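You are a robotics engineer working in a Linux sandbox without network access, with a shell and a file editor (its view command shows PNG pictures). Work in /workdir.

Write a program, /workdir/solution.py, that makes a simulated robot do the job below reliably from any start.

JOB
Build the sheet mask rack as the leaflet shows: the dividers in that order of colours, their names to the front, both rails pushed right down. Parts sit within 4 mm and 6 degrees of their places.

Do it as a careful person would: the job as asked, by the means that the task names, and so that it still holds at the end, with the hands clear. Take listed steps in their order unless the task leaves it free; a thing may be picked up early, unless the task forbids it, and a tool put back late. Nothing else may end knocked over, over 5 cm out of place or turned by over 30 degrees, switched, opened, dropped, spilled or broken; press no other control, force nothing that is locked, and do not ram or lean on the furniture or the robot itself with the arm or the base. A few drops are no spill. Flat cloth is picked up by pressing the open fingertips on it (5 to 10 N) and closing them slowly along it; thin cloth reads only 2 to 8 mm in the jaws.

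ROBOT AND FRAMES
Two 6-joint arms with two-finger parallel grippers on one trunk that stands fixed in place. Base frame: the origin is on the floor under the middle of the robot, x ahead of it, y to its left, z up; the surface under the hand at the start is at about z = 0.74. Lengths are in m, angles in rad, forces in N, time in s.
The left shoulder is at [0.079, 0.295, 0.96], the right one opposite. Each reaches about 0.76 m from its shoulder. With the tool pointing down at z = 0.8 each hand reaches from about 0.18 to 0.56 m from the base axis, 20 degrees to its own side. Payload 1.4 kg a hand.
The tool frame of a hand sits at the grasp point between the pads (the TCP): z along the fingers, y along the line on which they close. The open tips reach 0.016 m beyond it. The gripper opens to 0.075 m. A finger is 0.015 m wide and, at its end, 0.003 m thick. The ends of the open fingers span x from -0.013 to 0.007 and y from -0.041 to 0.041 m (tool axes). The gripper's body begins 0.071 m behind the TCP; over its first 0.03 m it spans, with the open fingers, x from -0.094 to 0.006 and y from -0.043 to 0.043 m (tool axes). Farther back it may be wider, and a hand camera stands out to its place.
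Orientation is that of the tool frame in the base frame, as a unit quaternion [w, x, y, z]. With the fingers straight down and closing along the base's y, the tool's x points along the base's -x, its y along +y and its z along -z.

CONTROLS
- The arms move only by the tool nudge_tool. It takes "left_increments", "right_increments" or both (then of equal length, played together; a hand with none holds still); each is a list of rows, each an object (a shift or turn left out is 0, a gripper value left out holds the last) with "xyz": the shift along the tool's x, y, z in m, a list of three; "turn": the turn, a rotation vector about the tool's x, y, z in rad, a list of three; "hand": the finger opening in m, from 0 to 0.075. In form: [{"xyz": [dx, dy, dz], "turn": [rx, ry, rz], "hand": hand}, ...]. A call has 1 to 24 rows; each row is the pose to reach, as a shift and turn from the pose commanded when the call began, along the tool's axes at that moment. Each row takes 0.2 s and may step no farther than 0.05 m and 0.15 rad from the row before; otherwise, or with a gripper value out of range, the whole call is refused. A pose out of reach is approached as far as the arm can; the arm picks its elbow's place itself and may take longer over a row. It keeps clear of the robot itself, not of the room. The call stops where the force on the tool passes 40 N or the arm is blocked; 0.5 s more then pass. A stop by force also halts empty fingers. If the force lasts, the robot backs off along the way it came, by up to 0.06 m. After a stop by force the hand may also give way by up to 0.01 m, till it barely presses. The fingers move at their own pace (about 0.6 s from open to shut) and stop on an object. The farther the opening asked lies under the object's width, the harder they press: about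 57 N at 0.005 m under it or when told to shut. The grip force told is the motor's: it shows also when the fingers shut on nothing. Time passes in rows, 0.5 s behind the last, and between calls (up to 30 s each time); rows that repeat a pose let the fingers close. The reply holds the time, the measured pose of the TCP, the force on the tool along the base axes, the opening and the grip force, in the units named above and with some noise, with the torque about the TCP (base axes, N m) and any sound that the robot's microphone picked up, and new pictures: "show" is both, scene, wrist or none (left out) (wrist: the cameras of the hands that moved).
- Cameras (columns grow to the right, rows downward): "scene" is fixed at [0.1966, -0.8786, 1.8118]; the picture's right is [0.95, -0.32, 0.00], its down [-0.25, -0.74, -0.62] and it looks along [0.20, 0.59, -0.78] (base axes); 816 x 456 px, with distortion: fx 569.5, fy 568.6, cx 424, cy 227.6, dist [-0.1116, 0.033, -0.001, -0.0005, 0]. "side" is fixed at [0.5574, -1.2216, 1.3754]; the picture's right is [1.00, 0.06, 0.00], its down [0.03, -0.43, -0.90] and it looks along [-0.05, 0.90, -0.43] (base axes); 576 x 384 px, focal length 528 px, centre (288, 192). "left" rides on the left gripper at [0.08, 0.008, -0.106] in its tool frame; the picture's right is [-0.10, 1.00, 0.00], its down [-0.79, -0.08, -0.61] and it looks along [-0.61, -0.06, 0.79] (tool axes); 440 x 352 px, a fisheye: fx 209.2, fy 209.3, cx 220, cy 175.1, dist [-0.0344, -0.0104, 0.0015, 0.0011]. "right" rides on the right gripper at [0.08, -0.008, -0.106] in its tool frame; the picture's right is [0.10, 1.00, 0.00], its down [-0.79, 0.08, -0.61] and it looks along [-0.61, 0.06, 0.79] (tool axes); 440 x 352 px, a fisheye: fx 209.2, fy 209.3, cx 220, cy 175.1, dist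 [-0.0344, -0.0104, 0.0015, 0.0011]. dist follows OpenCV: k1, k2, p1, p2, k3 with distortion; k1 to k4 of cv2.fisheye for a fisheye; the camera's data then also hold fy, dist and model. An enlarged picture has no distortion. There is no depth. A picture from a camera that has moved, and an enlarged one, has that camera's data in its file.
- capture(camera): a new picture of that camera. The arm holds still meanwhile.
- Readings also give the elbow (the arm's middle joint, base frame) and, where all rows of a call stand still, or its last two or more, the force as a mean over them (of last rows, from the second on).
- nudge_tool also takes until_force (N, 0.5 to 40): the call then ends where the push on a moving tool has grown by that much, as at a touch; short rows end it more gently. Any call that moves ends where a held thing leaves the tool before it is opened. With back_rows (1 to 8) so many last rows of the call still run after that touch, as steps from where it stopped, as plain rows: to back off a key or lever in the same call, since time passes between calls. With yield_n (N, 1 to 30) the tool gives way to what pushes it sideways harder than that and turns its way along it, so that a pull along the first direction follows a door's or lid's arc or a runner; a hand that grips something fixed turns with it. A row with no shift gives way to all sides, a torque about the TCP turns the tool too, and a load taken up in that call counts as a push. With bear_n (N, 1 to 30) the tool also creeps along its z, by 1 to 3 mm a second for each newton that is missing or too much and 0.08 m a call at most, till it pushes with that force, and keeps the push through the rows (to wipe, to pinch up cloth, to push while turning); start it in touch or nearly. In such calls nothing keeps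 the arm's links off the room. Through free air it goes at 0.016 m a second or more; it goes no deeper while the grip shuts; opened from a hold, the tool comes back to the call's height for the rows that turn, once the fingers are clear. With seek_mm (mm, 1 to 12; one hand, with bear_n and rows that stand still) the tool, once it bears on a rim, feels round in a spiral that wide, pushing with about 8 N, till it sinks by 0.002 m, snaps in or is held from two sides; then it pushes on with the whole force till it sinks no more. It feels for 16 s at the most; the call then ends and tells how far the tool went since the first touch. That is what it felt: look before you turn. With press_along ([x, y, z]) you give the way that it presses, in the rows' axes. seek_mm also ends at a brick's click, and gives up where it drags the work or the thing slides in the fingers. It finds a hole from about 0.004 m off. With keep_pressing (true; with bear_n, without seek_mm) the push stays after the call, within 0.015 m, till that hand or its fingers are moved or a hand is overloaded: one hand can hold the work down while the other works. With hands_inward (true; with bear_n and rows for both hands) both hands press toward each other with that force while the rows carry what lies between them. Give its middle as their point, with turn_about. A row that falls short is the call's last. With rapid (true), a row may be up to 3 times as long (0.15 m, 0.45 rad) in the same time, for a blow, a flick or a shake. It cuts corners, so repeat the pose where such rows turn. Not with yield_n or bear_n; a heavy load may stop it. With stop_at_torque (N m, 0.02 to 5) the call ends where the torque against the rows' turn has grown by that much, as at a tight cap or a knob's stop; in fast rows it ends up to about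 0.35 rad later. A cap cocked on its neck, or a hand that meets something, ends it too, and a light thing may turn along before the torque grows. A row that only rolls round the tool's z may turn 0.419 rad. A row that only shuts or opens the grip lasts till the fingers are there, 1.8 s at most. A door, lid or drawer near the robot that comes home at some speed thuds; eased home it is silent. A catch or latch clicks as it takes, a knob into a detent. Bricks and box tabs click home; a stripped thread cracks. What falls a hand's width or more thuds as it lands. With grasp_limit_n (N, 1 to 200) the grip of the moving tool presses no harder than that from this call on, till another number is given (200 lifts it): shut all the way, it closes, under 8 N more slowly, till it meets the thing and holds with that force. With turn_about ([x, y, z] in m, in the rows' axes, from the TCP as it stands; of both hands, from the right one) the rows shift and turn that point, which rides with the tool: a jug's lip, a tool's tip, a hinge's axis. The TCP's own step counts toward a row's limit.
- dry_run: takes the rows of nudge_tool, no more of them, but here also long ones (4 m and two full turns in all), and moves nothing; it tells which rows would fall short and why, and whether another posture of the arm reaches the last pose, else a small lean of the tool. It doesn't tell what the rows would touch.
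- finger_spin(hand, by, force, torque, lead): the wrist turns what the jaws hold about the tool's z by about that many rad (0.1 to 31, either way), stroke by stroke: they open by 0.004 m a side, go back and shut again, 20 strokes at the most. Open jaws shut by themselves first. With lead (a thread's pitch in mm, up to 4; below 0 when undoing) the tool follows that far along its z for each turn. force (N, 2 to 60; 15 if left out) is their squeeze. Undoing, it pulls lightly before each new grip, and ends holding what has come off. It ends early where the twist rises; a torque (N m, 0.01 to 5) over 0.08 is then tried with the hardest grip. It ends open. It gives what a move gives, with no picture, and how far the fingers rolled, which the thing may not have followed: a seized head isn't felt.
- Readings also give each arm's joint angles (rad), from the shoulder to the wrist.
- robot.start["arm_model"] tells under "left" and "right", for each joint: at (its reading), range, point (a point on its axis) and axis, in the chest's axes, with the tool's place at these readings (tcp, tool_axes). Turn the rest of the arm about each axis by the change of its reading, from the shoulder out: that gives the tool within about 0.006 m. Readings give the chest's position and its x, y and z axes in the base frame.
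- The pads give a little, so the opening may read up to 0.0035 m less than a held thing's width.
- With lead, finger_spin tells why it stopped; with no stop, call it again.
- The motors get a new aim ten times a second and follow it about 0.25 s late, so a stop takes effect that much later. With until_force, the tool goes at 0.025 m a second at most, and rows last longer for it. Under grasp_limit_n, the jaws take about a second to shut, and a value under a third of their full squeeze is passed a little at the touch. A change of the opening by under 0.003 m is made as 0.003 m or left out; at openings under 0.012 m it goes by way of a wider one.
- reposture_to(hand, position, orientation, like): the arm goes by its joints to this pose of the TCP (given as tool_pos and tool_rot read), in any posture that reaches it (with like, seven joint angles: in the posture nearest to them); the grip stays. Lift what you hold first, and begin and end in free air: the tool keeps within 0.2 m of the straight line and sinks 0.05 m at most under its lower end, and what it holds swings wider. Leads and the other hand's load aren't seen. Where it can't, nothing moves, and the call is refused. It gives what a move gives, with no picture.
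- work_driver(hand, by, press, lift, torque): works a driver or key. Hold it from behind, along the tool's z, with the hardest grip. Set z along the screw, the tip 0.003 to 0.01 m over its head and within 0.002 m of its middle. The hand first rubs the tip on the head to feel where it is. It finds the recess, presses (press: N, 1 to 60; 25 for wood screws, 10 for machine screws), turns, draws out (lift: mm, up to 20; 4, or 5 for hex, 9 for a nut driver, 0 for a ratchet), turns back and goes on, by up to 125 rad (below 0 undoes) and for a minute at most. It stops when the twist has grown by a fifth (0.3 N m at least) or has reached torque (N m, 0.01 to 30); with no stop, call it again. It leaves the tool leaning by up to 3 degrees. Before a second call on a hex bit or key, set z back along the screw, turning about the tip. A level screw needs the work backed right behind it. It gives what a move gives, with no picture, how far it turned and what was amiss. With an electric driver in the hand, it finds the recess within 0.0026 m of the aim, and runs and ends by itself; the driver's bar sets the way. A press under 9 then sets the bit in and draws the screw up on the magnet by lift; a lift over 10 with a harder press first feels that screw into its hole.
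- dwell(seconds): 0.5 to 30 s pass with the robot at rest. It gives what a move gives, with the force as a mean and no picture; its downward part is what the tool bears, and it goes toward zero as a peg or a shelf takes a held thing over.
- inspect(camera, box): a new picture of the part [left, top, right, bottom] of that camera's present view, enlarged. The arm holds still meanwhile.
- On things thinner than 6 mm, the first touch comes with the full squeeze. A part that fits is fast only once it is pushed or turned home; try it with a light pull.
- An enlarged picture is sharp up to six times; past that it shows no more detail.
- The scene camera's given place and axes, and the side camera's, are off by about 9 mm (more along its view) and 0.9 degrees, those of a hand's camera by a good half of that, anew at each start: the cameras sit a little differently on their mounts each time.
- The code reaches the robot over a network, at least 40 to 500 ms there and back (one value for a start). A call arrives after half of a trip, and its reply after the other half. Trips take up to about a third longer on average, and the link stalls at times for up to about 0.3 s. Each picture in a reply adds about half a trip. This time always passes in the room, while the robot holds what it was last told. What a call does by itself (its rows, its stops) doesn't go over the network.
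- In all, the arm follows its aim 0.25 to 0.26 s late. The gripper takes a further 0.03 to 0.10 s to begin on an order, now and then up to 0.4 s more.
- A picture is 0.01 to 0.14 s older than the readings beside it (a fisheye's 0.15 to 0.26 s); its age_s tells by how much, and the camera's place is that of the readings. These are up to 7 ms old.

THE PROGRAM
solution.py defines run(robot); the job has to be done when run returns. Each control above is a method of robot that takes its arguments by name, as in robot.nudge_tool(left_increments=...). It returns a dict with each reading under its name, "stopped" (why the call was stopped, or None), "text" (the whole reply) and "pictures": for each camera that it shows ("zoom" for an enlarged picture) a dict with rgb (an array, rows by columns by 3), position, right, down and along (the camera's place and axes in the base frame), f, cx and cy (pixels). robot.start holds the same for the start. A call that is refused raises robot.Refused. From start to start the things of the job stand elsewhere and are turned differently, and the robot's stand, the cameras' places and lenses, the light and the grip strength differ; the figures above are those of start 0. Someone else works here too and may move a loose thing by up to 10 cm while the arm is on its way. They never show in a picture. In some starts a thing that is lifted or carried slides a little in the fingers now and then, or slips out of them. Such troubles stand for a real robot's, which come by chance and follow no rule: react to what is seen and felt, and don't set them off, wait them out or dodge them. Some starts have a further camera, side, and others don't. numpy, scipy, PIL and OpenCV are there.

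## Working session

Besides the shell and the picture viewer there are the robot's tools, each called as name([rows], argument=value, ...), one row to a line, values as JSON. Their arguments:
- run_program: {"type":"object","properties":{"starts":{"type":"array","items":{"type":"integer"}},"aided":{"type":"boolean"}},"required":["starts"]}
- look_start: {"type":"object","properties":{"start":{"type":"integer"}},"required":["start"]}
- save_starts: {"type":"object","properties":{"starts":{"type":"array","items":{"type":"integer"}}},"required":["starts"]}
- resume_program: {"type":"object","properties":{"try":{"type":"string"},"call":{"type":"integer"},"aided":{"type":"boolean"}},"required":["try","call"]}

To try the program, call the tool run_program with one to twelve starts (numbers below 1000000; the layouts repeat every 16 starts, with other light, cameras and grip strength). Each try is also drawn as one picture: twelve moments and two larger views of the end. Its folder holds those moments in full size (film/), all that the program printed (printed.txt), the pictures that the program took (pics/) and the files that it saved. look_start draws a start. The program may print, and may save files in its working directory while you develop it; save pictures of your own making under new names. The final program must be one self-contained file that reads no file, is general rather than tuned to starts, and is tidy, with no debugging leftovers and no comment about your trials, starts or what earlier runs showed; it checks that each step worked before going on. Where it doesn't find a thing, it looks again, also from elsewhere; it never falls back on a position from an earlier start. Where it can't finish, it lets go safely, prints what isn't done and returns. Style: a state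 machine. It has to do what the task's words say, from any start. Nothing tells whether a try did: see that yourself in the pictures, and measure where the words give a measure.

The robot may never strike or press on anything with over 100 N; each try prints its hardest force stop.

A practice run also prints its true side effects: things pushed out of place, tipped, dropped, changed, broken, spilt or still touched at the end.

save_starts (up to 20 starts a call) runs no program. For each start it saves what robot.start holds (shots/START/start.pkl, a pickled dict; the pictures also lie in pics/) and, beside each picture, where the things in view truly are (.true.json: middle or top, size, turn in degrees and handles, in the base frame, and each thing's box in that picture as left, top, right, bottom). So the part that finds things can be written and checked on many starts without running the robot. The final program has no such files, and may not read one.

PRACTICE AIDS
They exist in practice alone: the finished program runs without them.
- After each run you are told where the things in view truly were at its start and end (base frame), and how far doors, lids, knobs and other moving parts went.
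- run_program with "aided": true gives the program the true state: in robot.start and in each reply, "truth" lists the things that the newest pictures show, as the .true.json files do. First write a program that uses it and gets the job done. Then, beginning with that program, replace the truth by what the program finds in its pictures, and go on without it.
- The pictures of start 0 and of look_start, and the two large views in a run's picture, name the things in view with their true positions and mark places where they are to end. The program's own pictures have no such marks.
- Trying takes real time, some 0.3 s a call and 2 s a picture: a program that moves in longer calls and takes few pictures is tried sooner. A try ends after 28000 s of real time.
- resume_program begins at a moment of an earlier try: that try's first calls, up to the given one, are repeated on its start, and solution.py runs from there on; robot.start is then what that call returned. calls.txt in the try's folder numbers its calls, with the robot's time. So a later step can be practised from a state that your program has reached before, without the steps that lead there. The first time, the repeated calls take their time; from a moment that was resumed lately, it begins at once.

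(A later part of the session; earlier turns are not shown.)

View /workdir/start0/pics/000_scene.png

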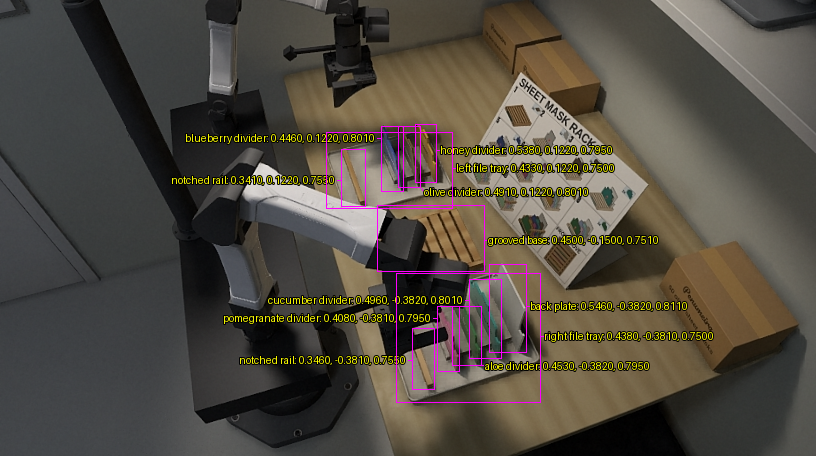

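```bash
cd /workdir; ls runs/016_start5 | head -20; cut -c1-170 runs/016_start5/trace.txt | head -150
```

```text
calls.txt
film
film.png
log.pkl
pics
printed.txt
solution.py
trace.txt
  0 t0 cpu1 SURVEY   
      2 calibrate ok
      4 locate ok base 40.0/0.5 Rhand 2.8/1.9 [r 529 0.99]
      7 locate ok Rtray 39.1/2.8 Rhand 0.9/1.1 [r 162 0.90]
      8 take_stock - Rhand 7.3/0.4 [r 545 0.89]
      11 calibrate ok
      13 locate ok Lhand 11.0/3.1 [l 357 0.97]
      16 locate FAIL Ltray 112.5/5.1 [l 117 0.68]
      19 locate ok Ltray 43.5/0.1 Lhand 1.7/0.3 [l 178 0.92]
      20 take_stock - Lhand 1.8/0.4 [l 478 0.98]
 21 t40 cpu15 NEXT_PART   
 21 t40 cpu15 PLAN back plate  
 21 t40 cpu16 PICK back plate right y+0 z86 h+1 l-0
      24 look ok Rtray 3.1/0.0 Rhand 5.8/1.0 [r 604 0.96]
      26 look ok Rtray 1.5/0.0 Rhand 1.8/0.7 [r 571 0.96]
      28 look ok Rtray 0.2/0.2 Rhand 0.2/0.1 [r 421 0.96]
 33 t64 cpu19 CARRY back plate right y-0 z87 h+1 l+0
 33 t64 cpu19 APPROACH back plate right y-0 z87 h+1 l+0
 36 t79 cpu21 ALIGN back plate right y-0 z87 h+1 l+0
      38 look ok base 0.4/0.1 Rhand 1.9/0.9 Lhand 3.4/1.5 load 2.0/0.3 [l 261 0.99] (96 0.93) [r 493 0.99] (70 0.96) off [-26.05  -1.54  51.19   0.35   0.59   0.33]
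      42 look ok base 0.6/0.0 Rhand 1.5/0.1 Lhand 0.4/0.2 load 0.1/0.1 [l 264 0.98] (83 0.93) [r 487 0.99] (70 0.95) off [ 0.62  2.12 22.91  2.84 -0.22 -0.09]
 42 t85 cpu22 INSERT back plate right y+2 z87 h+1 l+0
   call 43 STOP stopped in row 16 (right hand): the force on the tool changed by as much as was   
      45 look ok base 0.4/0.0 Rhand 1.1/0.3 Lhand 0.5/0.2 load 0.4/0.3 [l 248 0.94] (55 0.91) [r 469 0.96] (44 0.91) off [ 0.13  0.67 -0.01  0.17  0.07  0.15]
 45 t90 cpu23 RELEASE back plate right y+2 z87 h+1 l-0
 47 t94 cpu23 VERIFY back plate right 
      50 look ok base 0.2/0.1 Rhand 1.1/0.4 Lhand 0.1/0.1 [l 307 0.93] [r 633 0.96] off [ 0.31  0.69 -0.    0.18 -3.13 -0.26]
 50 t96 cpu23 NEXT_PART back plate right 
 50 t96 cpu23 PLAN olive divider right 
 50 t96 cpu25 PICK olive divider left y+30 z56 h-1 l-45
      54 look ok Ltray 0.5/0.0 Lhand 2.8/1.1 [l 581 0.97]
      56 look ok Ltray 1.5/0.3 Lhand 0.6/0.1 [l 618 0.97]
      58 look ok Ltray 0.3/0.1 Lhand 1.6/0.4 [l 523 0.97]
 63 t126 cpu28 CARRY olive divider left y+30 z56 h-1 l-45
 63 t126 cpu28 HAND_OVER olive divider left y+30 z56 h-1 l-45
      70 look_at_load ok Lhand 10.9/1.1 load 1.7/0.4 (86 0.94)
      73 look_at_load ok Lhand 4.3/0.6 load 0.7/0.4 (90 0.92)
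      75 look_at_load ok Lhand 1.0/0.1 load 0.1/0.1 (80 0.96)
 80 t166 cpu31 CARRY olive divider right y-45 z76 h+1 l-45
 80 t166 cpu31 APPROACH olive divider right y-45 z76 h+1 l-45
 83 t178 cpu33 ALIGN olive divider right y-45 z76 h+1 l-45
      85 look ok base 0.5/0.0 Rhand 2.4/0.3 Lhand 0.8/0.5 load 1.4/0.7 [l 352 0.98] (103 0.91) [r 456 0.97] (85 0.95) off [-20.8   -0.61  50.43   0.07  -0.91  -0.28]
      89 look ok base 0.4/0.0 Rhand 1.2/0.1 Lhand 0.1/0.1 load 0.4/0.1 [l 375 0.98] (90 0.89) [r 486 0.96] (84 0.95) off [-1.24  2.87 21.27  3.11  0.01  0.27]
      93 look ok base 0.2/0.0 Rhand 0.6/0.1 Lhand 0.1/0.2 load 0.4/0.2 [l 382 0.98] (93 0.88) [r 492 0.96] (84 0.96) off [ 0.35  2.7  23.86  3.03  0.03 -0.41]
 93 t189 cpu35 INSERT olive divider right y-45 z77 h+1 l-45
      96 look ok base 0.4/0.0 Rhand 0.9/0.2 Lhand 0.4/0.1 load 0.2/0.1 [l 387 0.98] (67 0.88) [r 554 0.93] (64 0.93) off [ 0.36 -0.23  0.6   0.5   0.07 -0.02]
 96 t194 cpu36 RELEASE olive divider right y-45 z77 h+1 l-45
 98 t198 cpu36 VERIFY olive divider right 
      101 look ok base 0.8/0.0 Rhand 2.9/0.4 Lhand 0.9/0.4 [l 479 0.96] [r 603 0.94] off [ 0.49 -0.12  0.6   0.5   0.23  0.06]
101 t200 cpu36 NEXT_PART olive divider right 
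101 t200 cpu36 PLAN cucumber divider right 
101 t200 cpu37 PICK cucumber divider right y+0 z76 h-1 l-15
      105 look ok Rtray 2.2/0.0 Rhand 1.5/0.6 [r 542 0.94]
      107 look ok Rtray 1.5/0.2 Rhand 0.6/0.1 [r 550 0.96]
      109 look ok Rtray 0.2/0.1 Rhand 0.6/0.1 [r 497 0.96]
114 t232 cpu41 CARRY cucumber divider right y-0 z77 h-1 l-15
114 t232 cpu41 APPROACH cucumber divider right y-0 z77 h-1 l-15
120 t256 cpu43 ALIGN cucumber divider right y-0 z77 h-1 l-15
      122 look ok base 1.5/0.0 Rhand 3.6/0.5 Lhand 1.3/0.3 load 2.0/0.4 [l 352 0.95] (105 0.94) [r 540 0.95] (64 0.96) off [-20.93   1.52  47.02  -0.33   0.22  -0.38]
      126 look ok base 0.2/0.0 Rhand 1.4/0.2 Lhand 0.3/0.1 load 1.0/0.2 [l 389 0.93] (103 0.92) [r 534 0.88] (63 0.93) off [-0.24 -0.59 23.28 -2.82 -0.18 -0.  ]
      129 look ok base 0.0/0.0 Rhand 0.4/0.1 Lhand 0.1/0.0 load 0.2/0.1 [l 389 0.94] (104 0.93) [r 527 0.88] (66 0.96) off [-0.57 -1.94 22.5  -2.84 -0.03 -0.05]
129 t265 cpu45 INSERT cucumber divider right y-1 z77 h-1 l-15
   call 130 STOP stopped in row 14 (right hand): the force on the tool changed by as much as was   
      132 look ok base 0.4/0.0 Rhand 1.1/0.1 Lhand 0.1/0.1 load 0.4/0.3 [l 370 0.95] (76 0.90) [r 495 0.90] (47 0.92) off [ 0.48 -0.74 10.78 -1.49 -0.12  0.01]
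133 t272 cpu46 ALIGN cucumber divider right y-1 z78 h-1 l-15
      135 look ok base 0.1/0.0 Rhand 2.8/0.2 Lhand 0.4/0.0 load 0.1/0.1 [l 388 0.93] (103 0.93) [r 508 0.88] (64 0.86) off [ 2.38 -2.4  22.62 -2.03  0.15 -0.32]
      139 look ok base 0.1/0.0 Rhand 0.2/0.1 Lhand 0.2/0.0 load 0.4/0.2 [l 388 0.94] (104 0.92) [r 517 0.88] (64 0.93) off [ 0.86 -1.8  23.27 -3.16 -0.36  0.32]
139 t278 cpu48 INSERT cucumber divider right y-1 z78 h-1 l-14
      142 look ok base 0.3/0.0 Rhand 1.9/0.3 Lhand 0.2/0.0 load 0.7/0.3 [l 375 0.95] (73 0.89) [r 490 0.86] (42 0.91) off [ 0.07  0.42  0.46 -0.25 -0.19 -0.14]
142 t283 cpu48 RELEASE cucumber divider right y-1 z77 h-1 l-15
144 t289 cpu48 VERIFY cucumber divider right 
      147 look ok base 0.1/0.0 Rhand 2.0/0.1 Lhand 0.2/0.1 [l 502 0.94] [r 595 0.87] off [-0.02  0.34  0.46 -0.25  0.2  -0.07]
147 t290 cpu49 NEXT_PART cucumber divider right 
147 t290 cpu49 PLAN blueberry divider right 
147 t290 cpu51 PICK blueberry divider left y+30 z76 h+1 l+30
      150 look ok Ltray 1.1/0.5 Lhand 2.6/1.8 [l 409 0.94]
      152 look ok Ltray 0.5/0.2 Lhand 0.5/0.2 [l 391 0.94]
      154 look ok Ltray 0.3/0.0 Lhand 1.2/0.3 [l 341 0.94]
158 t316 cpu54 CARRY blueberry divider left y+29 z76 h+1 l+30
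158 t316 cpu54 APPROACH blueberry divider left y+29 z76 h+1 l+30
163 t335 cpu56 ALIGN blueberry divider left y+29 z76 h+1 l+30
      165 look ok base 0.5/0.2 Rhand 0.6/1.5 Lhand 4.0/1.0 load 6.4/3.1 [r 412 0.96] (119 0.94) [l 557 0.93] (69 0.83) off [-21.75   9.7   42.76   3.72   0.17   0.18]
      169 look ok base 0.5/0.0 Rhand 0.3/0.1 Lhand 1.8/0.3 load 0.5/0.4 [r 418 0.95] (121 0.95) [l 482 0.88] (69 0.94) off [-1.23 -6.35 24.97 -3.52 -0.35 -0.44]
      173 look ok base 0.2/0.0 Rhand 0.4/0.1 Lhand 0.6/0.2 load 0.4/0.3 [r 432 0.95] (120 0.96) [l 493 0.88] (69 0.91) off [ 0.5  -2.37 23.36 -2.84 -0.32  0.25]
173 t346 cpu59 INSERT blueberry divider left y+29 z79 h+1 l+33
      176 look ok base 0.3/0.0 Rhand 0.3/0.1 Lhand 2.5/0.3 load 0.3/0.2 [r 446 0.96] (80 0.93) [l 423 0.88] (62 0.88) off [ 0.04  0.45 -0.06 -0.19  0.88  0.02]
176 t351 cpu60 RELEASE blueberry divider left y+29 z79 h+1 l+33
178 t356 cpu60 VERIFY blueberry divider left 
      181 look ok base 0.5/0.0 Rhand 0.4/0.0 Lhand 1.9/0.1 [r 572 0.96] [l 569 0.87] off [ 0.09  0.32 -0.06 -0.19 -2.22 -0.22]
181 t358 cpu61 NEXT_PART blueberry divider left 
181 t358 cpu61 PLAN pomegranate divider left 
181 t358 cpu62 PICK pomegranate divider right y-30 z66 h+1 l-15
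      184 look ok Rtray 0.5/0.0 Rhand 1.6/0.1 [r 493 0.98]
      186 look ok Rtray 0.6/0.2 Rhand 0.4/0.2 [r 494 0.98]
      188 look ok Rtray 0.1/0.0 Rhand 0.4/0.1 [r 455 0.98]
193 t381 cpu64 CARRY pomegranate divider right y-30 z67 h+1 l-15
193 t381 cpu64 APPROACH pomegranate divider right y-30 z67 h+1 l-15
199 t405 cpu66 ALIGN pomegranate divider right y-30 z67 h+1 l-15
      201 look ok base 1.2/0.4 Rhand 2.0/0.6 Lhand 1.7/0.7 load 3.2/2.3 [l 375 0.94] (106 0.97) [r 636 0.96] (92 0.96) off [-24.48  -1.81  50.31  -1.91   0.31   0.38]
      205 look ok base 0.4/0.0 Rhand 1.0/0.1 Lhand 0.7/0.1 load 0.6/0.4 [l 440 0.94] (104 0.98) [r 595 0.94] (92 0.97) off [-0.19  1.85 22.39  2.7  -0.19  0.05]
205 t411 cpu69 INSERT pomegranate divider right y-31 z69 h+1 l-18
   call 206 STOP stopped in row 15 (right hand): the force on the tool changed by as much as was   
      208 look ok base 0.4/0.1 Rhand 2.2/0.3 Lhand 0.7/0.1 load 1.0/0.8 [l 446 0.94] (78 0.94) [r 545 0.94] (62 0.94) off [-0.08  0.19  1.26  0.54 -0.13 -0.01]
208 t417 cpu70 RELEASE pomegranate divider right y-31 z69 h+1 l-18
210 t422 cpu70 VERIFY pomegranate divider right 
      213 look ok base 0.2/0.0 Rhand 1.3/0.3 Lhand 1.6/0.5 [l 553 0.94] [r 693 0.95] off [0.03 0.22 1.26 0.54 0.25 0.1 ]
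213 t424 cpu72 NEXT_PART pomegranate divider right 
213 t424 cpu72 PLAN honey divider right 
213 t424 cpu72 PICK honey divider left y+0 z66 h+1 l+30
      216 look ok Ltray 1.0/0.2 Lhand 1.0/0.5 [l 331 0.91]
      218 look ok Ltray 1.2/0.3 Lhand 1.0/0.1 [l 303 0.89]
      220 look ok Ltray 0.4/0.1 Lhand 2.1/0.5 [l 201 0.93]
225 t451 cpu74 CARRY honey divider left y+1 z66 h+1 l+30
225 t451 cpu74 APPROACH honey divider left y+1 z66 h+1 l+30
230 t472 cpu78 ALIGN honey divider left y+1 z66 h+1 l+30
      232 look ok base 0.8/0.4 Rhand 1.0/0.8 Lhand 3.9/1.1 load 6.0/3.4 [r 324 0.91] (126 0.96) [l 433 0.90] (77 0.92) off [-19.73  -2.72  46.76  -3.07  -0.55   0.01]
      236 look ok base 0.2/0.1 Rhand 0.9/0.2 Lhand 1.8/0.7 load 0.7/0.3 [r 351 0.91] (127 0.96) [l 420 0.84] (74 0.95) off [-1.97 -2.74 19.53 -2.84  0.33 -0.46]
      240 look ok base 0.6/0.1 Rhand 0.9/0.1 Lhand 1.0/0.3 load 0.4/0.1 [r 366 0.91] (127 0.95) [l 420 0.87] (74 0.96) off [-0.3  -2.11 23.53 -3.11  0.03  0.  ]
240 t484 cpu82 INSERT honey divider left y+3 z68 h+1 l+26
      243 look ok base 0.0/0.1 Rhand 0.9/0.3 Lhand 2.1/0.2 load 0.5/0.0 [r 319 0.92] (80 0.94) [l 371 0.88] (69 0.93) off [-0.04 -0.64  0.52 -0.35  0.63  0.02]
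243 t490 cpu84 RELEASE honey divider left y+2 z68 h+1 l+26
245 t495 cpu84 VERIFY honey divider left 
      248 look ok base 0.3/0.1 Rhand 0.8/0.3 Lhand 2.1/0.4 [r 498 0.94] [l 602 0.88] off [-0.18 -0.67  0.52 -0.35  0.24 -0.15]
248 t496 cpu85 NEXT_PART honey divider left 
248 t496 cpu85 PLAN aloe divider left 
248 t496 cpu86 PICK aloe divider right y+30 z66 h-1 l-30
      253 look ok Rtray 0.9/0.0 Rhand 1.3/0.5 [r 408 0.97]
      255 look ok Rtray 1.1/0.2 Rhand 0.7/0.2 [r 405 0.95]
      257 look ok Rtray 0.4/0.0 Rhand 0.4/0.1 [r 448 0.94]
261 t530 cpu89 CARRY aloe divider right y+31 z68 h-1 l-30
261 t530 cpu89 APPROACH aloe divider right y+31 z68 h-1 l-30
265 t545 cpu90 ALIGN aloe divider right y+31 z68 h-1 l-30
      267 look ok base 1.5/0.4 Rhand 5.2/0.9 Lhand 3.8/0.6 load 2.7/0.4 [l 260 0.95] (127 0.89) [r 582 0.94] (83 0.88) off [-21.8    0.5   43.15  -0.19   0.02  -0.24]
   call 269   (['right hand out of reach, approached as far as the arm can'], 'row 1 (row 1: the arm would meet the other arm; short by 0.006 m and 0.017 rad)') 
      271 look ok base 0.9/0.1 Rhand 1.5/0.3 Lhand 0.6/0.2 load 0.5/0.2 [l 310 0.93] (129 0.90) [r 560 0.89] (84 0.91) off [-5.35 -1.72 25.14 -2.63 -0.07 -0.02]
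   call 272   (['right hand out of reach, approached as far as the arm can'], 'row 1 (row 1: the arm would meet the other arm; short by 0.005 m and 0.0 rad)') 
   call 273   (['right hand out of reach, approached as far as the arm can'], 'row 1 (row 1: the arm would meet the other arm; short by 0.006 m and 0.0 rad)') 
      275 look ok base 0.3/0.0 Rhand 0.4/0.0 Lhand 0.2/0.0 load 0.1/0.1 [l 307 0.93] (128 0.90) [r 565 0.89] (84 0.91) off [-5.31 -1.8  25.16 -2.69 -0.11 -0.02]
   call 276   (['right hand out of reach, approached as far as the arm can'], 'row 1 (row 1: the arm would meet the other arm; short by 0.006 m and 0.0 rad)') 
   call 277   (['right hand out of reach, approached as far as the arm can'], 'row 1 (row 1: the arm would meet the other arm; short by 0.006 m and 0.0 rad)') 
      279 look ok base 0.2/0.0 Rhand 0.1/0.0 Lhand 0.3/0.0 load 0.0/0.0 [l 307 0.93] (128 0.90) [r 564 0.89] (84 0.90) off [-5.24 -1.87 25.07 -2.66 -0.09 -0.02]
   call 280   (['right hand out of reach, approached as far as the arm can'], 'row 1 (row 1: the arm would meet the other arm; short by 0.005 m and 0.0 rad)') 
   call 281   (['right hand out of reach, approached as far as the arm can'], 'row 1 (row 1: the arm would meet the other arm; short by 0.006 m and 0.0 rad)') 
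      283 look ok base 0.2/0.0 Rhand 0.3/0.1 Lhand 0.4/0.1 load 0.1/0.0 [l 308 0.93] (128 0.90) [r 563 0.90] (84 0.90) off [-5.23 -1.9  25.01 -2.67 -0.08 -0.08]
   call 284   (['right hand out of reach, approached as far as the arm can'], 'row 1 (row 1: the arm would meet the other arm; short by 0.006 m and 0.0 rad)') 
   call 285   (['right hand out of reach, approached as far as the arm can'], 'row 1 (row 1: the arm would meet the other arm; short by 0.007 m and 0.0 rad)') 
      287 look ok base 0.2/0.0 Rhand 0.2/0.0 Lhand 0.3/0.0 load 0.0/0.0 [l 308 0.93] (128 0.88) [r 562 0.89] (84 0.91) off [-5.13 -1.93 24.96 -2.69 -0.08 -0.08]
   call 288   (['right hand out of reach, approached as far as the arm can'], 'row 1 (row 1: the arm would meet the other arm; short by 0.006 m and 0.0 rad)') 
   call 289   (['right hand out of reach, approached as far as the arm can'], 'row 1 (row 1: the arm would meet the other arm; short by 0.006 m and 0.0 rad)') 
289 t568 cpu98 INSERT aloe divider right y+30 z70 h-1 l-30
```

```bash
cd /workdir; cut -c1-200 runs/016_start5/trace.txt | sed -n '151,$p' | grep -v "out of reach"
```

```text
      292 look ok base 0.2/0.0 Rhand 0.3/0.0 Lhand 0.2/0.0 load 0.1/0.0 [l 307 0.93] (128 0.89) [r 565 0.88] (84 0.92) off [-5.23 -1.96 24.99 -2.67 -0.05 -0.05]
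293 t573 cpu99 ALIGN aloe divider right y+30 z70 h-1 l-30
      295 look ok base 0.2/0.0 Rhand 0.4/0.2 Lhand 0.7/0.1 load 0.1/0.1 [l 309 0.93] (129 0.89) [r 565 0.90] (84 0.92) off [-2.32 -0.97 27.63 -2.89  0.06 -0.06]
      299 look ok base 0.1/0.0 Rhand 0.4/0.2 Lhand 0.4/0.1 load 0.1/0.0 [l 309 0.93] (129 0.90) [r 566 0.91] (84 0.92) off [-2.35 -0.99 27.73 -2.84  0.12  0.  ]
      303 look ok base 0.2/0.0 Rhand 0.4/0.1 Lhand 0.4/0.1 load 0.2/0.0 [l 307 0.93] (129 0.91) [r 566 0.91] (84 0.92) off [-2.27 -1.03 27.74 -2.88  0.06 -0.04]
      307 look ok base 0.1/0.0 Rhand 0.2/0.0 Lhand 0.2/0.0 load 0.1/0.0 [l 307 0.93] (129 0.90) [r 570 0.91] (84 0.92) off [-2.22 -1.06 27.78 -2.85  0.11 -0.02]
      311 look ok base 0.2/0.0 Rhand 0.2/0.0 Lhand 0.3/0.0 load 0.1/0.0 [l 309 0.93] (129 0.90) [r 569 0.91] (84 0.92) off [-2.2  -1.11 27.8  -2.88  0.09 -0.  ]
      315 look ok base 0.2/0.0 Rhand 0.2/0.1 Lhand 0.3/0.0 load 0.0/0.0 [l 309 0.93] (129 0.89) [r 570 0.91] (84 0.92) off [-2.18 -1.13 27.84 -2.85  0.07 -0.01]
317 t596 cpu108 INSERT aloe divider right y+30 z70 h-1 l-30
      320 look ok base 0.1/0.0 Rhand 0.2/0.0 Lhand 0.4/0.1 load 0.0/0.0 [l 309 0.92] (129 0.91) [r 569 0.91] (84 0.92) off [-2.14 -1.15 27.89 -2.86  0.1  -0.04]
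321 t602 cpu109 ALIGN aloe divider right y+30 z70 h-1 l-30
      323 look ok base 0.1/0.0 Rhand 0.5/0.2 Lhand 0.2/0.0 load 0.1/0.0 [l 306 0.93] (128 0.89) [r 567 0.91] (84 0.91) off [-2.51 -1.59 28.94 -2.82  0.03 -0.09]
      327 look ok base 0.2/0.0 Rhand 0.2/0.1 Lhand 0.3/0.0 load 0.1/0.0 [l 308 0.93] (129 0.90) [r 568 0.91] (84 0.92) off [-2.53 -1.8  28.82 -2.89  0.02 -0.09]
      331 look ok base 0.2/0.0 Rhand 0.3/0.1 Lhand 0.1/0.0 load 0.1/0.0 [l 308 0.93] (129 0.90) [r 568 0.90] (84 0.93) off [-2.58 -1.97 28.68 -2.88  0.04 -0.11]
      335 look ok base 0.1/0.0 Rhand 0.1/0.1 Lhand 0.4/0.1 load 0.1/0.0 [l 308 0.93] (129 0.90) [r 565 0.91] (84 0.92) off [-2.62 -2.12 28.6  -2.92  0.04 -0.12]
      339 look ok base 0.1/0.0 Rhand 0.2/0.0 Lhand 0.1/0.0 load 0.1/0.0 [l 305 0.92] (128 0.90) [r 566 0.91] (84 0.92) off [-2.62 -2.17 28.5  -2.93  0.07 -0.11]
      343 look ok base 0.1/0.0 Rhand 0.2/0.1 Lhand 0.3/0.0 load 0.1/0.1 [l 305 0.91] (128 0.89) [r 566 0.90] (84 0.92) off [-2.65 -2.24 28.47 -2.92  0.09 -0.08]
345 t627 cpu119 INSERT aloe divider right y+30 z70 h-1 l-30
      348 look ok base 0.2/0.0 Rhand 0.3/0.1 Lhand 0.4/0.1 load 0.1/0.0 [l 306 0.93] (128 0.89) [r 565 0.91] (84 0.91) off [-2.59 -2.36 28.32 -2.96  0.06 -0.13]
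349 t632 cpu121 ALIGN aloe divider right y+30 z70 h-1 l-30
      351 look ok base 0.1/0.0 Rhand 0.7/0.1 Lhand 0.6/0.1 load 0.1/0.0 [l 308 0.92] (129 0.89) [r 583 0.92] (84 0.93) off [-1.46 -1.74 29.55 -2.83  0.06 -0.08]
      355 look ok base 0.3/0.1 Rhand 0.3/0.1 Lhand 0.4/0.0 load 0.0/0.0 [l 308 0.92] (129 0.90) [r 584 0.92] (84 0.92) off [-1.45 -1.91 29.39 -2.84  0.06 -0.09]
      359 look ok base 0.2/0.0 Rhand 0.2/0.0 Lhand 0.4/0.0 load 0.0/0.0 [l 307 0.92] (129 0.89) [r 580 0.91] (84 0.92) off [-1.5  -2.08 29.31 -2.85  0.04 -0.1 ]
      363 look ok base 0.1/0.0 Rhand 0.2/0.1 Lhand 0.4/0.0 load 0.1/0.0 [l 305 0.92] (128 0.90) [r 577 0.92] (84 0.92) off [-1.49 -2.13 29.19 -2.88  0.05 -0.13]
      367 look ok base 0.2/0.0 Rhand 0.2/0.1 Lhand 0.4/0.0 load 0.0/0.0 [l 305 0.93] (128 0.89) [r 579 0.92] (84 0.91) off [-1.49 -2.21 29.14 -2.91  0.06 -0.17]
      371 look ok base 0.2/0.1 Rhand 0.3/0.1 Lhand 0.3/0.0 load 0.1/0.0 [l 305 0.93] (128 0.89) [r 579 0.91] (84 0.92) off [-1.48 -2.36 29.08 -2.88  0.06 -0.15]
373 t657 cpu131 INSERT aloe divider right y+30 z70 h-1 l-30
      376 look ok base 0.1/0.0 Rhand 0.2/0.1 Lhand 0.4/0.1 load 0.0/0.0 [l 306 0.93] (128 0.90) [r 581 0.91] (84 0.91) off [-1.45 -2.44 29.03 -2.91  0.08 -0.17]
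insert: the aloe divider does not go in
377 t662 cpu133 RECOVER aloe divider right y+30 z70 h-1 l-30
382 t679 cpu134 SURVEY aloe divider right y+30 z70 h-1 l-30
      387 locate FAIL base 2.6/0.8 load 0.0/0.0 [l 360 0.48] (0 0.00)
      390 locate FAIL base 2.3/0.2 load 0.0/0.0 [l 366 0.49] (0 0.00)
      393 locate FAIL base 2.3/0.1 load 0.0/0.0 [l 303 0.63] (0 0.00)
      396 locate ok base 2.4/0.0 Lhand 0.8/0.7 load 0.0/0.0 [l 522 0.96] (0 0.00)
      399 locate ok Ltray 7.7/1.5 Lhand 0.5/1.9 load 0.0/0.0 [l 254 0.98] (0 0.00)
      400 take_stock - Lhand 3.6/0.7 load 0.0/0.0 [l 300 0.99] (0 0.00)
401 t721 cpu154 CARRY aloe divider right y+30 z70 h-1 l-30
401 t721 cpu154 APPROACH aloe divider right y+30 z70 h-1 l-30
405 t737 cpu156 ALIGN aloe divider right y+30 z70 h-1 l-30
      407 look ok base 2.6/0.4 Rhand 3.0/0.3 Lhand 2.7/0.7 load 9.2/7.4 [l 243 0.90] (127 0.89) [r 573 0.95] (80 0.90) off [-30.81   3.5   43.82   7.65   0.03   0.68]
      411 look ok base 0.4/0.0 Rhand 0.2/0.5 Lhand 1.2/0.3 load 0.7/0.2 [l 347 0.92] (125 0.91) [r 563 0.92] (80 0.95) off [-1.51 -3.32 23.43 -3.29  0.55 -0.35]
      415 look ok base 0.1/0.0 Rhand 0.6/0.1 Lhand 0.6/0.1 load 0.3/0.2 [l 350 0.92] (125 0.88) [r 562 0.91] (80 0.92) off [ 0.32 -3.05 22.76 -2.96 -0.16 -0.04]
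415 t749 cpu162 INSERT aloe divider right y+32 z72 h-1 l-38
      418 look ok base 0.2/0.1 Rhand 1.0/0.3 Lhand 0.8/0.1 load 0.8/0.5 [l 358 0.92] (76 0.89) [r 497 0.87] (60 0.93) off [ 0.16  0.72  0.14  0.06 -0.06  0.16]
418 t756 cpu164 RELEASE aloe divider right y+32 z71 h-1 l-38
420 t762 cpu164 VERIFY aloe divider right 
      423 look ok base 0.3/0.1 Rhand 2.1/0.3 Lhand 2.7/0.4 [l 506 0.90] [r 774 0.92] off [ 0.68  0.61  0.17  0.07 -3.4   0.02]
423 t763 cpu165 NEXT_PART aloe divider right 
423 t763 cpu165 PLAN left rail right 
423 t763 cpu166 PICK left rail left y+47 z30 h+1 l+20
      427 look ok Ltray 3.1/0.5 Lhand 3.3/0.5 [l 211 0.91]
      429 look ok Ltray 1.3/0.3 Lhand 0.5/0.1 [l 198 0.90]
      431 look ok Ltray 0.5/0.1 Lhand 0.4/0.1 [l 177 0.89]
435 t788 cpu167 CARRY left rail left y+47 z29 h+1 l+20
435 t788 cpu167 APPROACH left rail left y+47 z29 h+1 l+20
440 t810 cpu170 ALIGN left rail left y+47 z29 h+1 l+20
      442 look ok base 0.7/0.4 Rhand 0.8/0.6 Lhand 3.5/0.3 load 0.9/0.8 [r 577 0.94] (99 0.96) [l 537 0.93] (45 0.92) off [22.53 -1.62 48.84 -0.13  7.24 -0.31]
      446 look ok base 0.6/0.1 Rhand 1.5/0.3 Lhand 1.1/0.3 load 0.2/0.4 [r 498 0.95] (61 0.93) [l 506 0.93] (45 0.96) off [ 2.5  -0.24 21.17  0.22  7.95 -0.1 ]
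      449 look ok base 0.7/0.1 Rhand 0.8/0.1 Lhand 0.6/0.1 load 0.1/0.2 [r 498 0.94] (59 0.95) [l 508 0.93] (45 0.96) off [ 1.88  1.   21.34  0.32  8.29  0.28]
449 t821 cpu176 INSERT left rail left y+46 z29 h+1 l+20
      452 look ok base 4.8/0.1 Rhand 3.4/0.5 Lhand 4.9/0.6 load 0.3/0.3 [r 465 0.94] (38 0.92) [l 480 0.92] (46 0.96) off [-0.92 -2.89 10.17 -1.46  8.1  -0.32]
453 t831 cpu177 ALIGN left rail left y+46 z28 h+1 l+20
      455 look ok base 2.2/0.1 Rhand 0.9/0.6 Lhand 4.0/0.6 load 0.1/0.3 [r 474 0.96] (48 0.89) [l 510 0.93] (46 0.94) off [-1.8   1.47 17.47  0.84  8.01 -0.31]
      459 look ok base 0.5/0.0 Rhand 0.5/0.1 Lhand 0.8/0.2 load 0.2/0.3 [r 496 0.95] (58 0.95) [l 517 0.93] (46 0.96) off [ 1.23 -0.88 23.01 -0.03  7.81  0.24]
459 t837 cpu182 INSERT left rail left y+46 z29 h+1 l+20
      462 look ok base 0.9/0.2 Rhand 0.4/0.3 Lhand 1.5/0.4 load 0.4/0.5 [r 472 0.94] (29 0.93) [l 465 0.93] (46 0.95) off [-1.87 -1.76  2.32 -0.35  8.86  0.03]
462 t843 cpu183 RELEASE left rail left y+46 z29 h+1 l+20
464 t849 cpu183 PRESS left rail left 
      469 look ok base 0.1/0.1 Rhand 0.9/0.2 Lhand 1.3/0.3 [r 523 0.94] [l 527 0.91] off [-2.71  0.45  2.44 -0.38  8.86 -0.33]
   call 472 STOP stopped in row 7 (left hand): the force on the tool changed by as much as was as  
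473 t864 cpu185 VERIFY left rail left 
      476 look ok base 1.0/0.0 Rhand 0.7/0.1 Lhand 2.9/0.3 [r 567 0.93] [l 709 0.93] off [-2.43  0.47  2.39 -0.34  8.86  0.18]
476 t865 cpu188 NEXT_PART left rail left 
476 t865 cpu188 PLAN right rail left 
476 t865 cpu188 PICK right rail right y+47 z30 h+1 l+20
      479 look ok Rtray 1.3/0.3 Rhand 2.3/1.3 [r 247 0.97]
      481 look ok Rtray 0.4/0.0 Rhand 0.4/0.1 [r 238 0.96]
      483 look ok Rtray 0.4/0.0 Rhand 1.1/0.3 [r 213 0.95]
487 t887 cpu189 CARRY right rail right y+47 z30 h+1 l+20
487 t887 cpu189 APPROACH right rail right y+47 z30 h+1 l+20
489 t895 cpu190 ALIGN right rail right y+47 z30 h+1 l+20
      491 look ok base 3.0/0.3 Rhand 2.5/0.7 Lhand 3.1/0.1 load 4.2/5.5 [l 649 0.94] (90 0.92) [r 514 0.94] (52 0.90) off [-29.18   0.11  46.63   5.76  -6.96   0.13]
      495 look ok base 0.8/0.0 Rhand 1.6/0.2 Lhand 0.9/0.1 load 1.1/0.8 [l 596 0.93] (67 0.89) [r 481 0.95] (53 0.95) off [-0.56  0.18 22.67 -0.75 -8.86 -0.11]
      498 look ok base 0.4/0.0 Rhand 1.6/0.2 Lhand 0.6/0.1 load 0.4/0.2 [l 604 0.93] (68 0.92) [r 456 0.93] (53 0.93) off [-2.59 -1.03 21.87 -0.08 -8.17 -0.32]
      502 look ok base 0.7/0.0 Rhand 0.9/0.0 Lhand 0.5/0.0 load 0.3/0.2 [l 597 0.94] (64 0.90) [r 464 0.94] (53 0.95) off [-1.56  0.44 22.25 -0.09 -7.97  0.07]
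502 t914 cpu201 INSERT right rail right y+46 z28 h+1 l+25
      505 look ok base 0.4/0.0 Rhand 0.2/0.2 Lhand 0.9/0.2 load 1.4/0.7 [l 565 0.93] (32 0.79) [r 430 0.91] (45 0.91) off [ 2.57 -0.01  1.23  0.84 -8.08  0.19]
505 t921 cpu203 RELEASE right rail right y+47 z29 h+1 l+25
507 t927 cpu203 PRESS right rail right 
      512 look ok base 1.2/0.1 Rhand 1.7/0.1 Lhand 2.4/0.4 [l 638 0.92] [r 624 0.92] off [ 4.01  0.1   1.44  0.79 -8.09  0.88]
   call 515 STOP stopped in row 6 (right hand): the force on the tool changed by as much as was a  
516 t944 cpu207 VERIFY right rail right 
      519 look ok base 4.8/0.1 Rhand 2.8/0.7 Lhand 1.8/0.6 [l 647 0.86] [r 740 0.85] off [ 4.56  0.3   1.52  0.82 -8.08  0.43]
519 t946 cpu210 NEXT_PART right rail right 
519 t946 cpu210 FINAL_CHECK right rail right 
```

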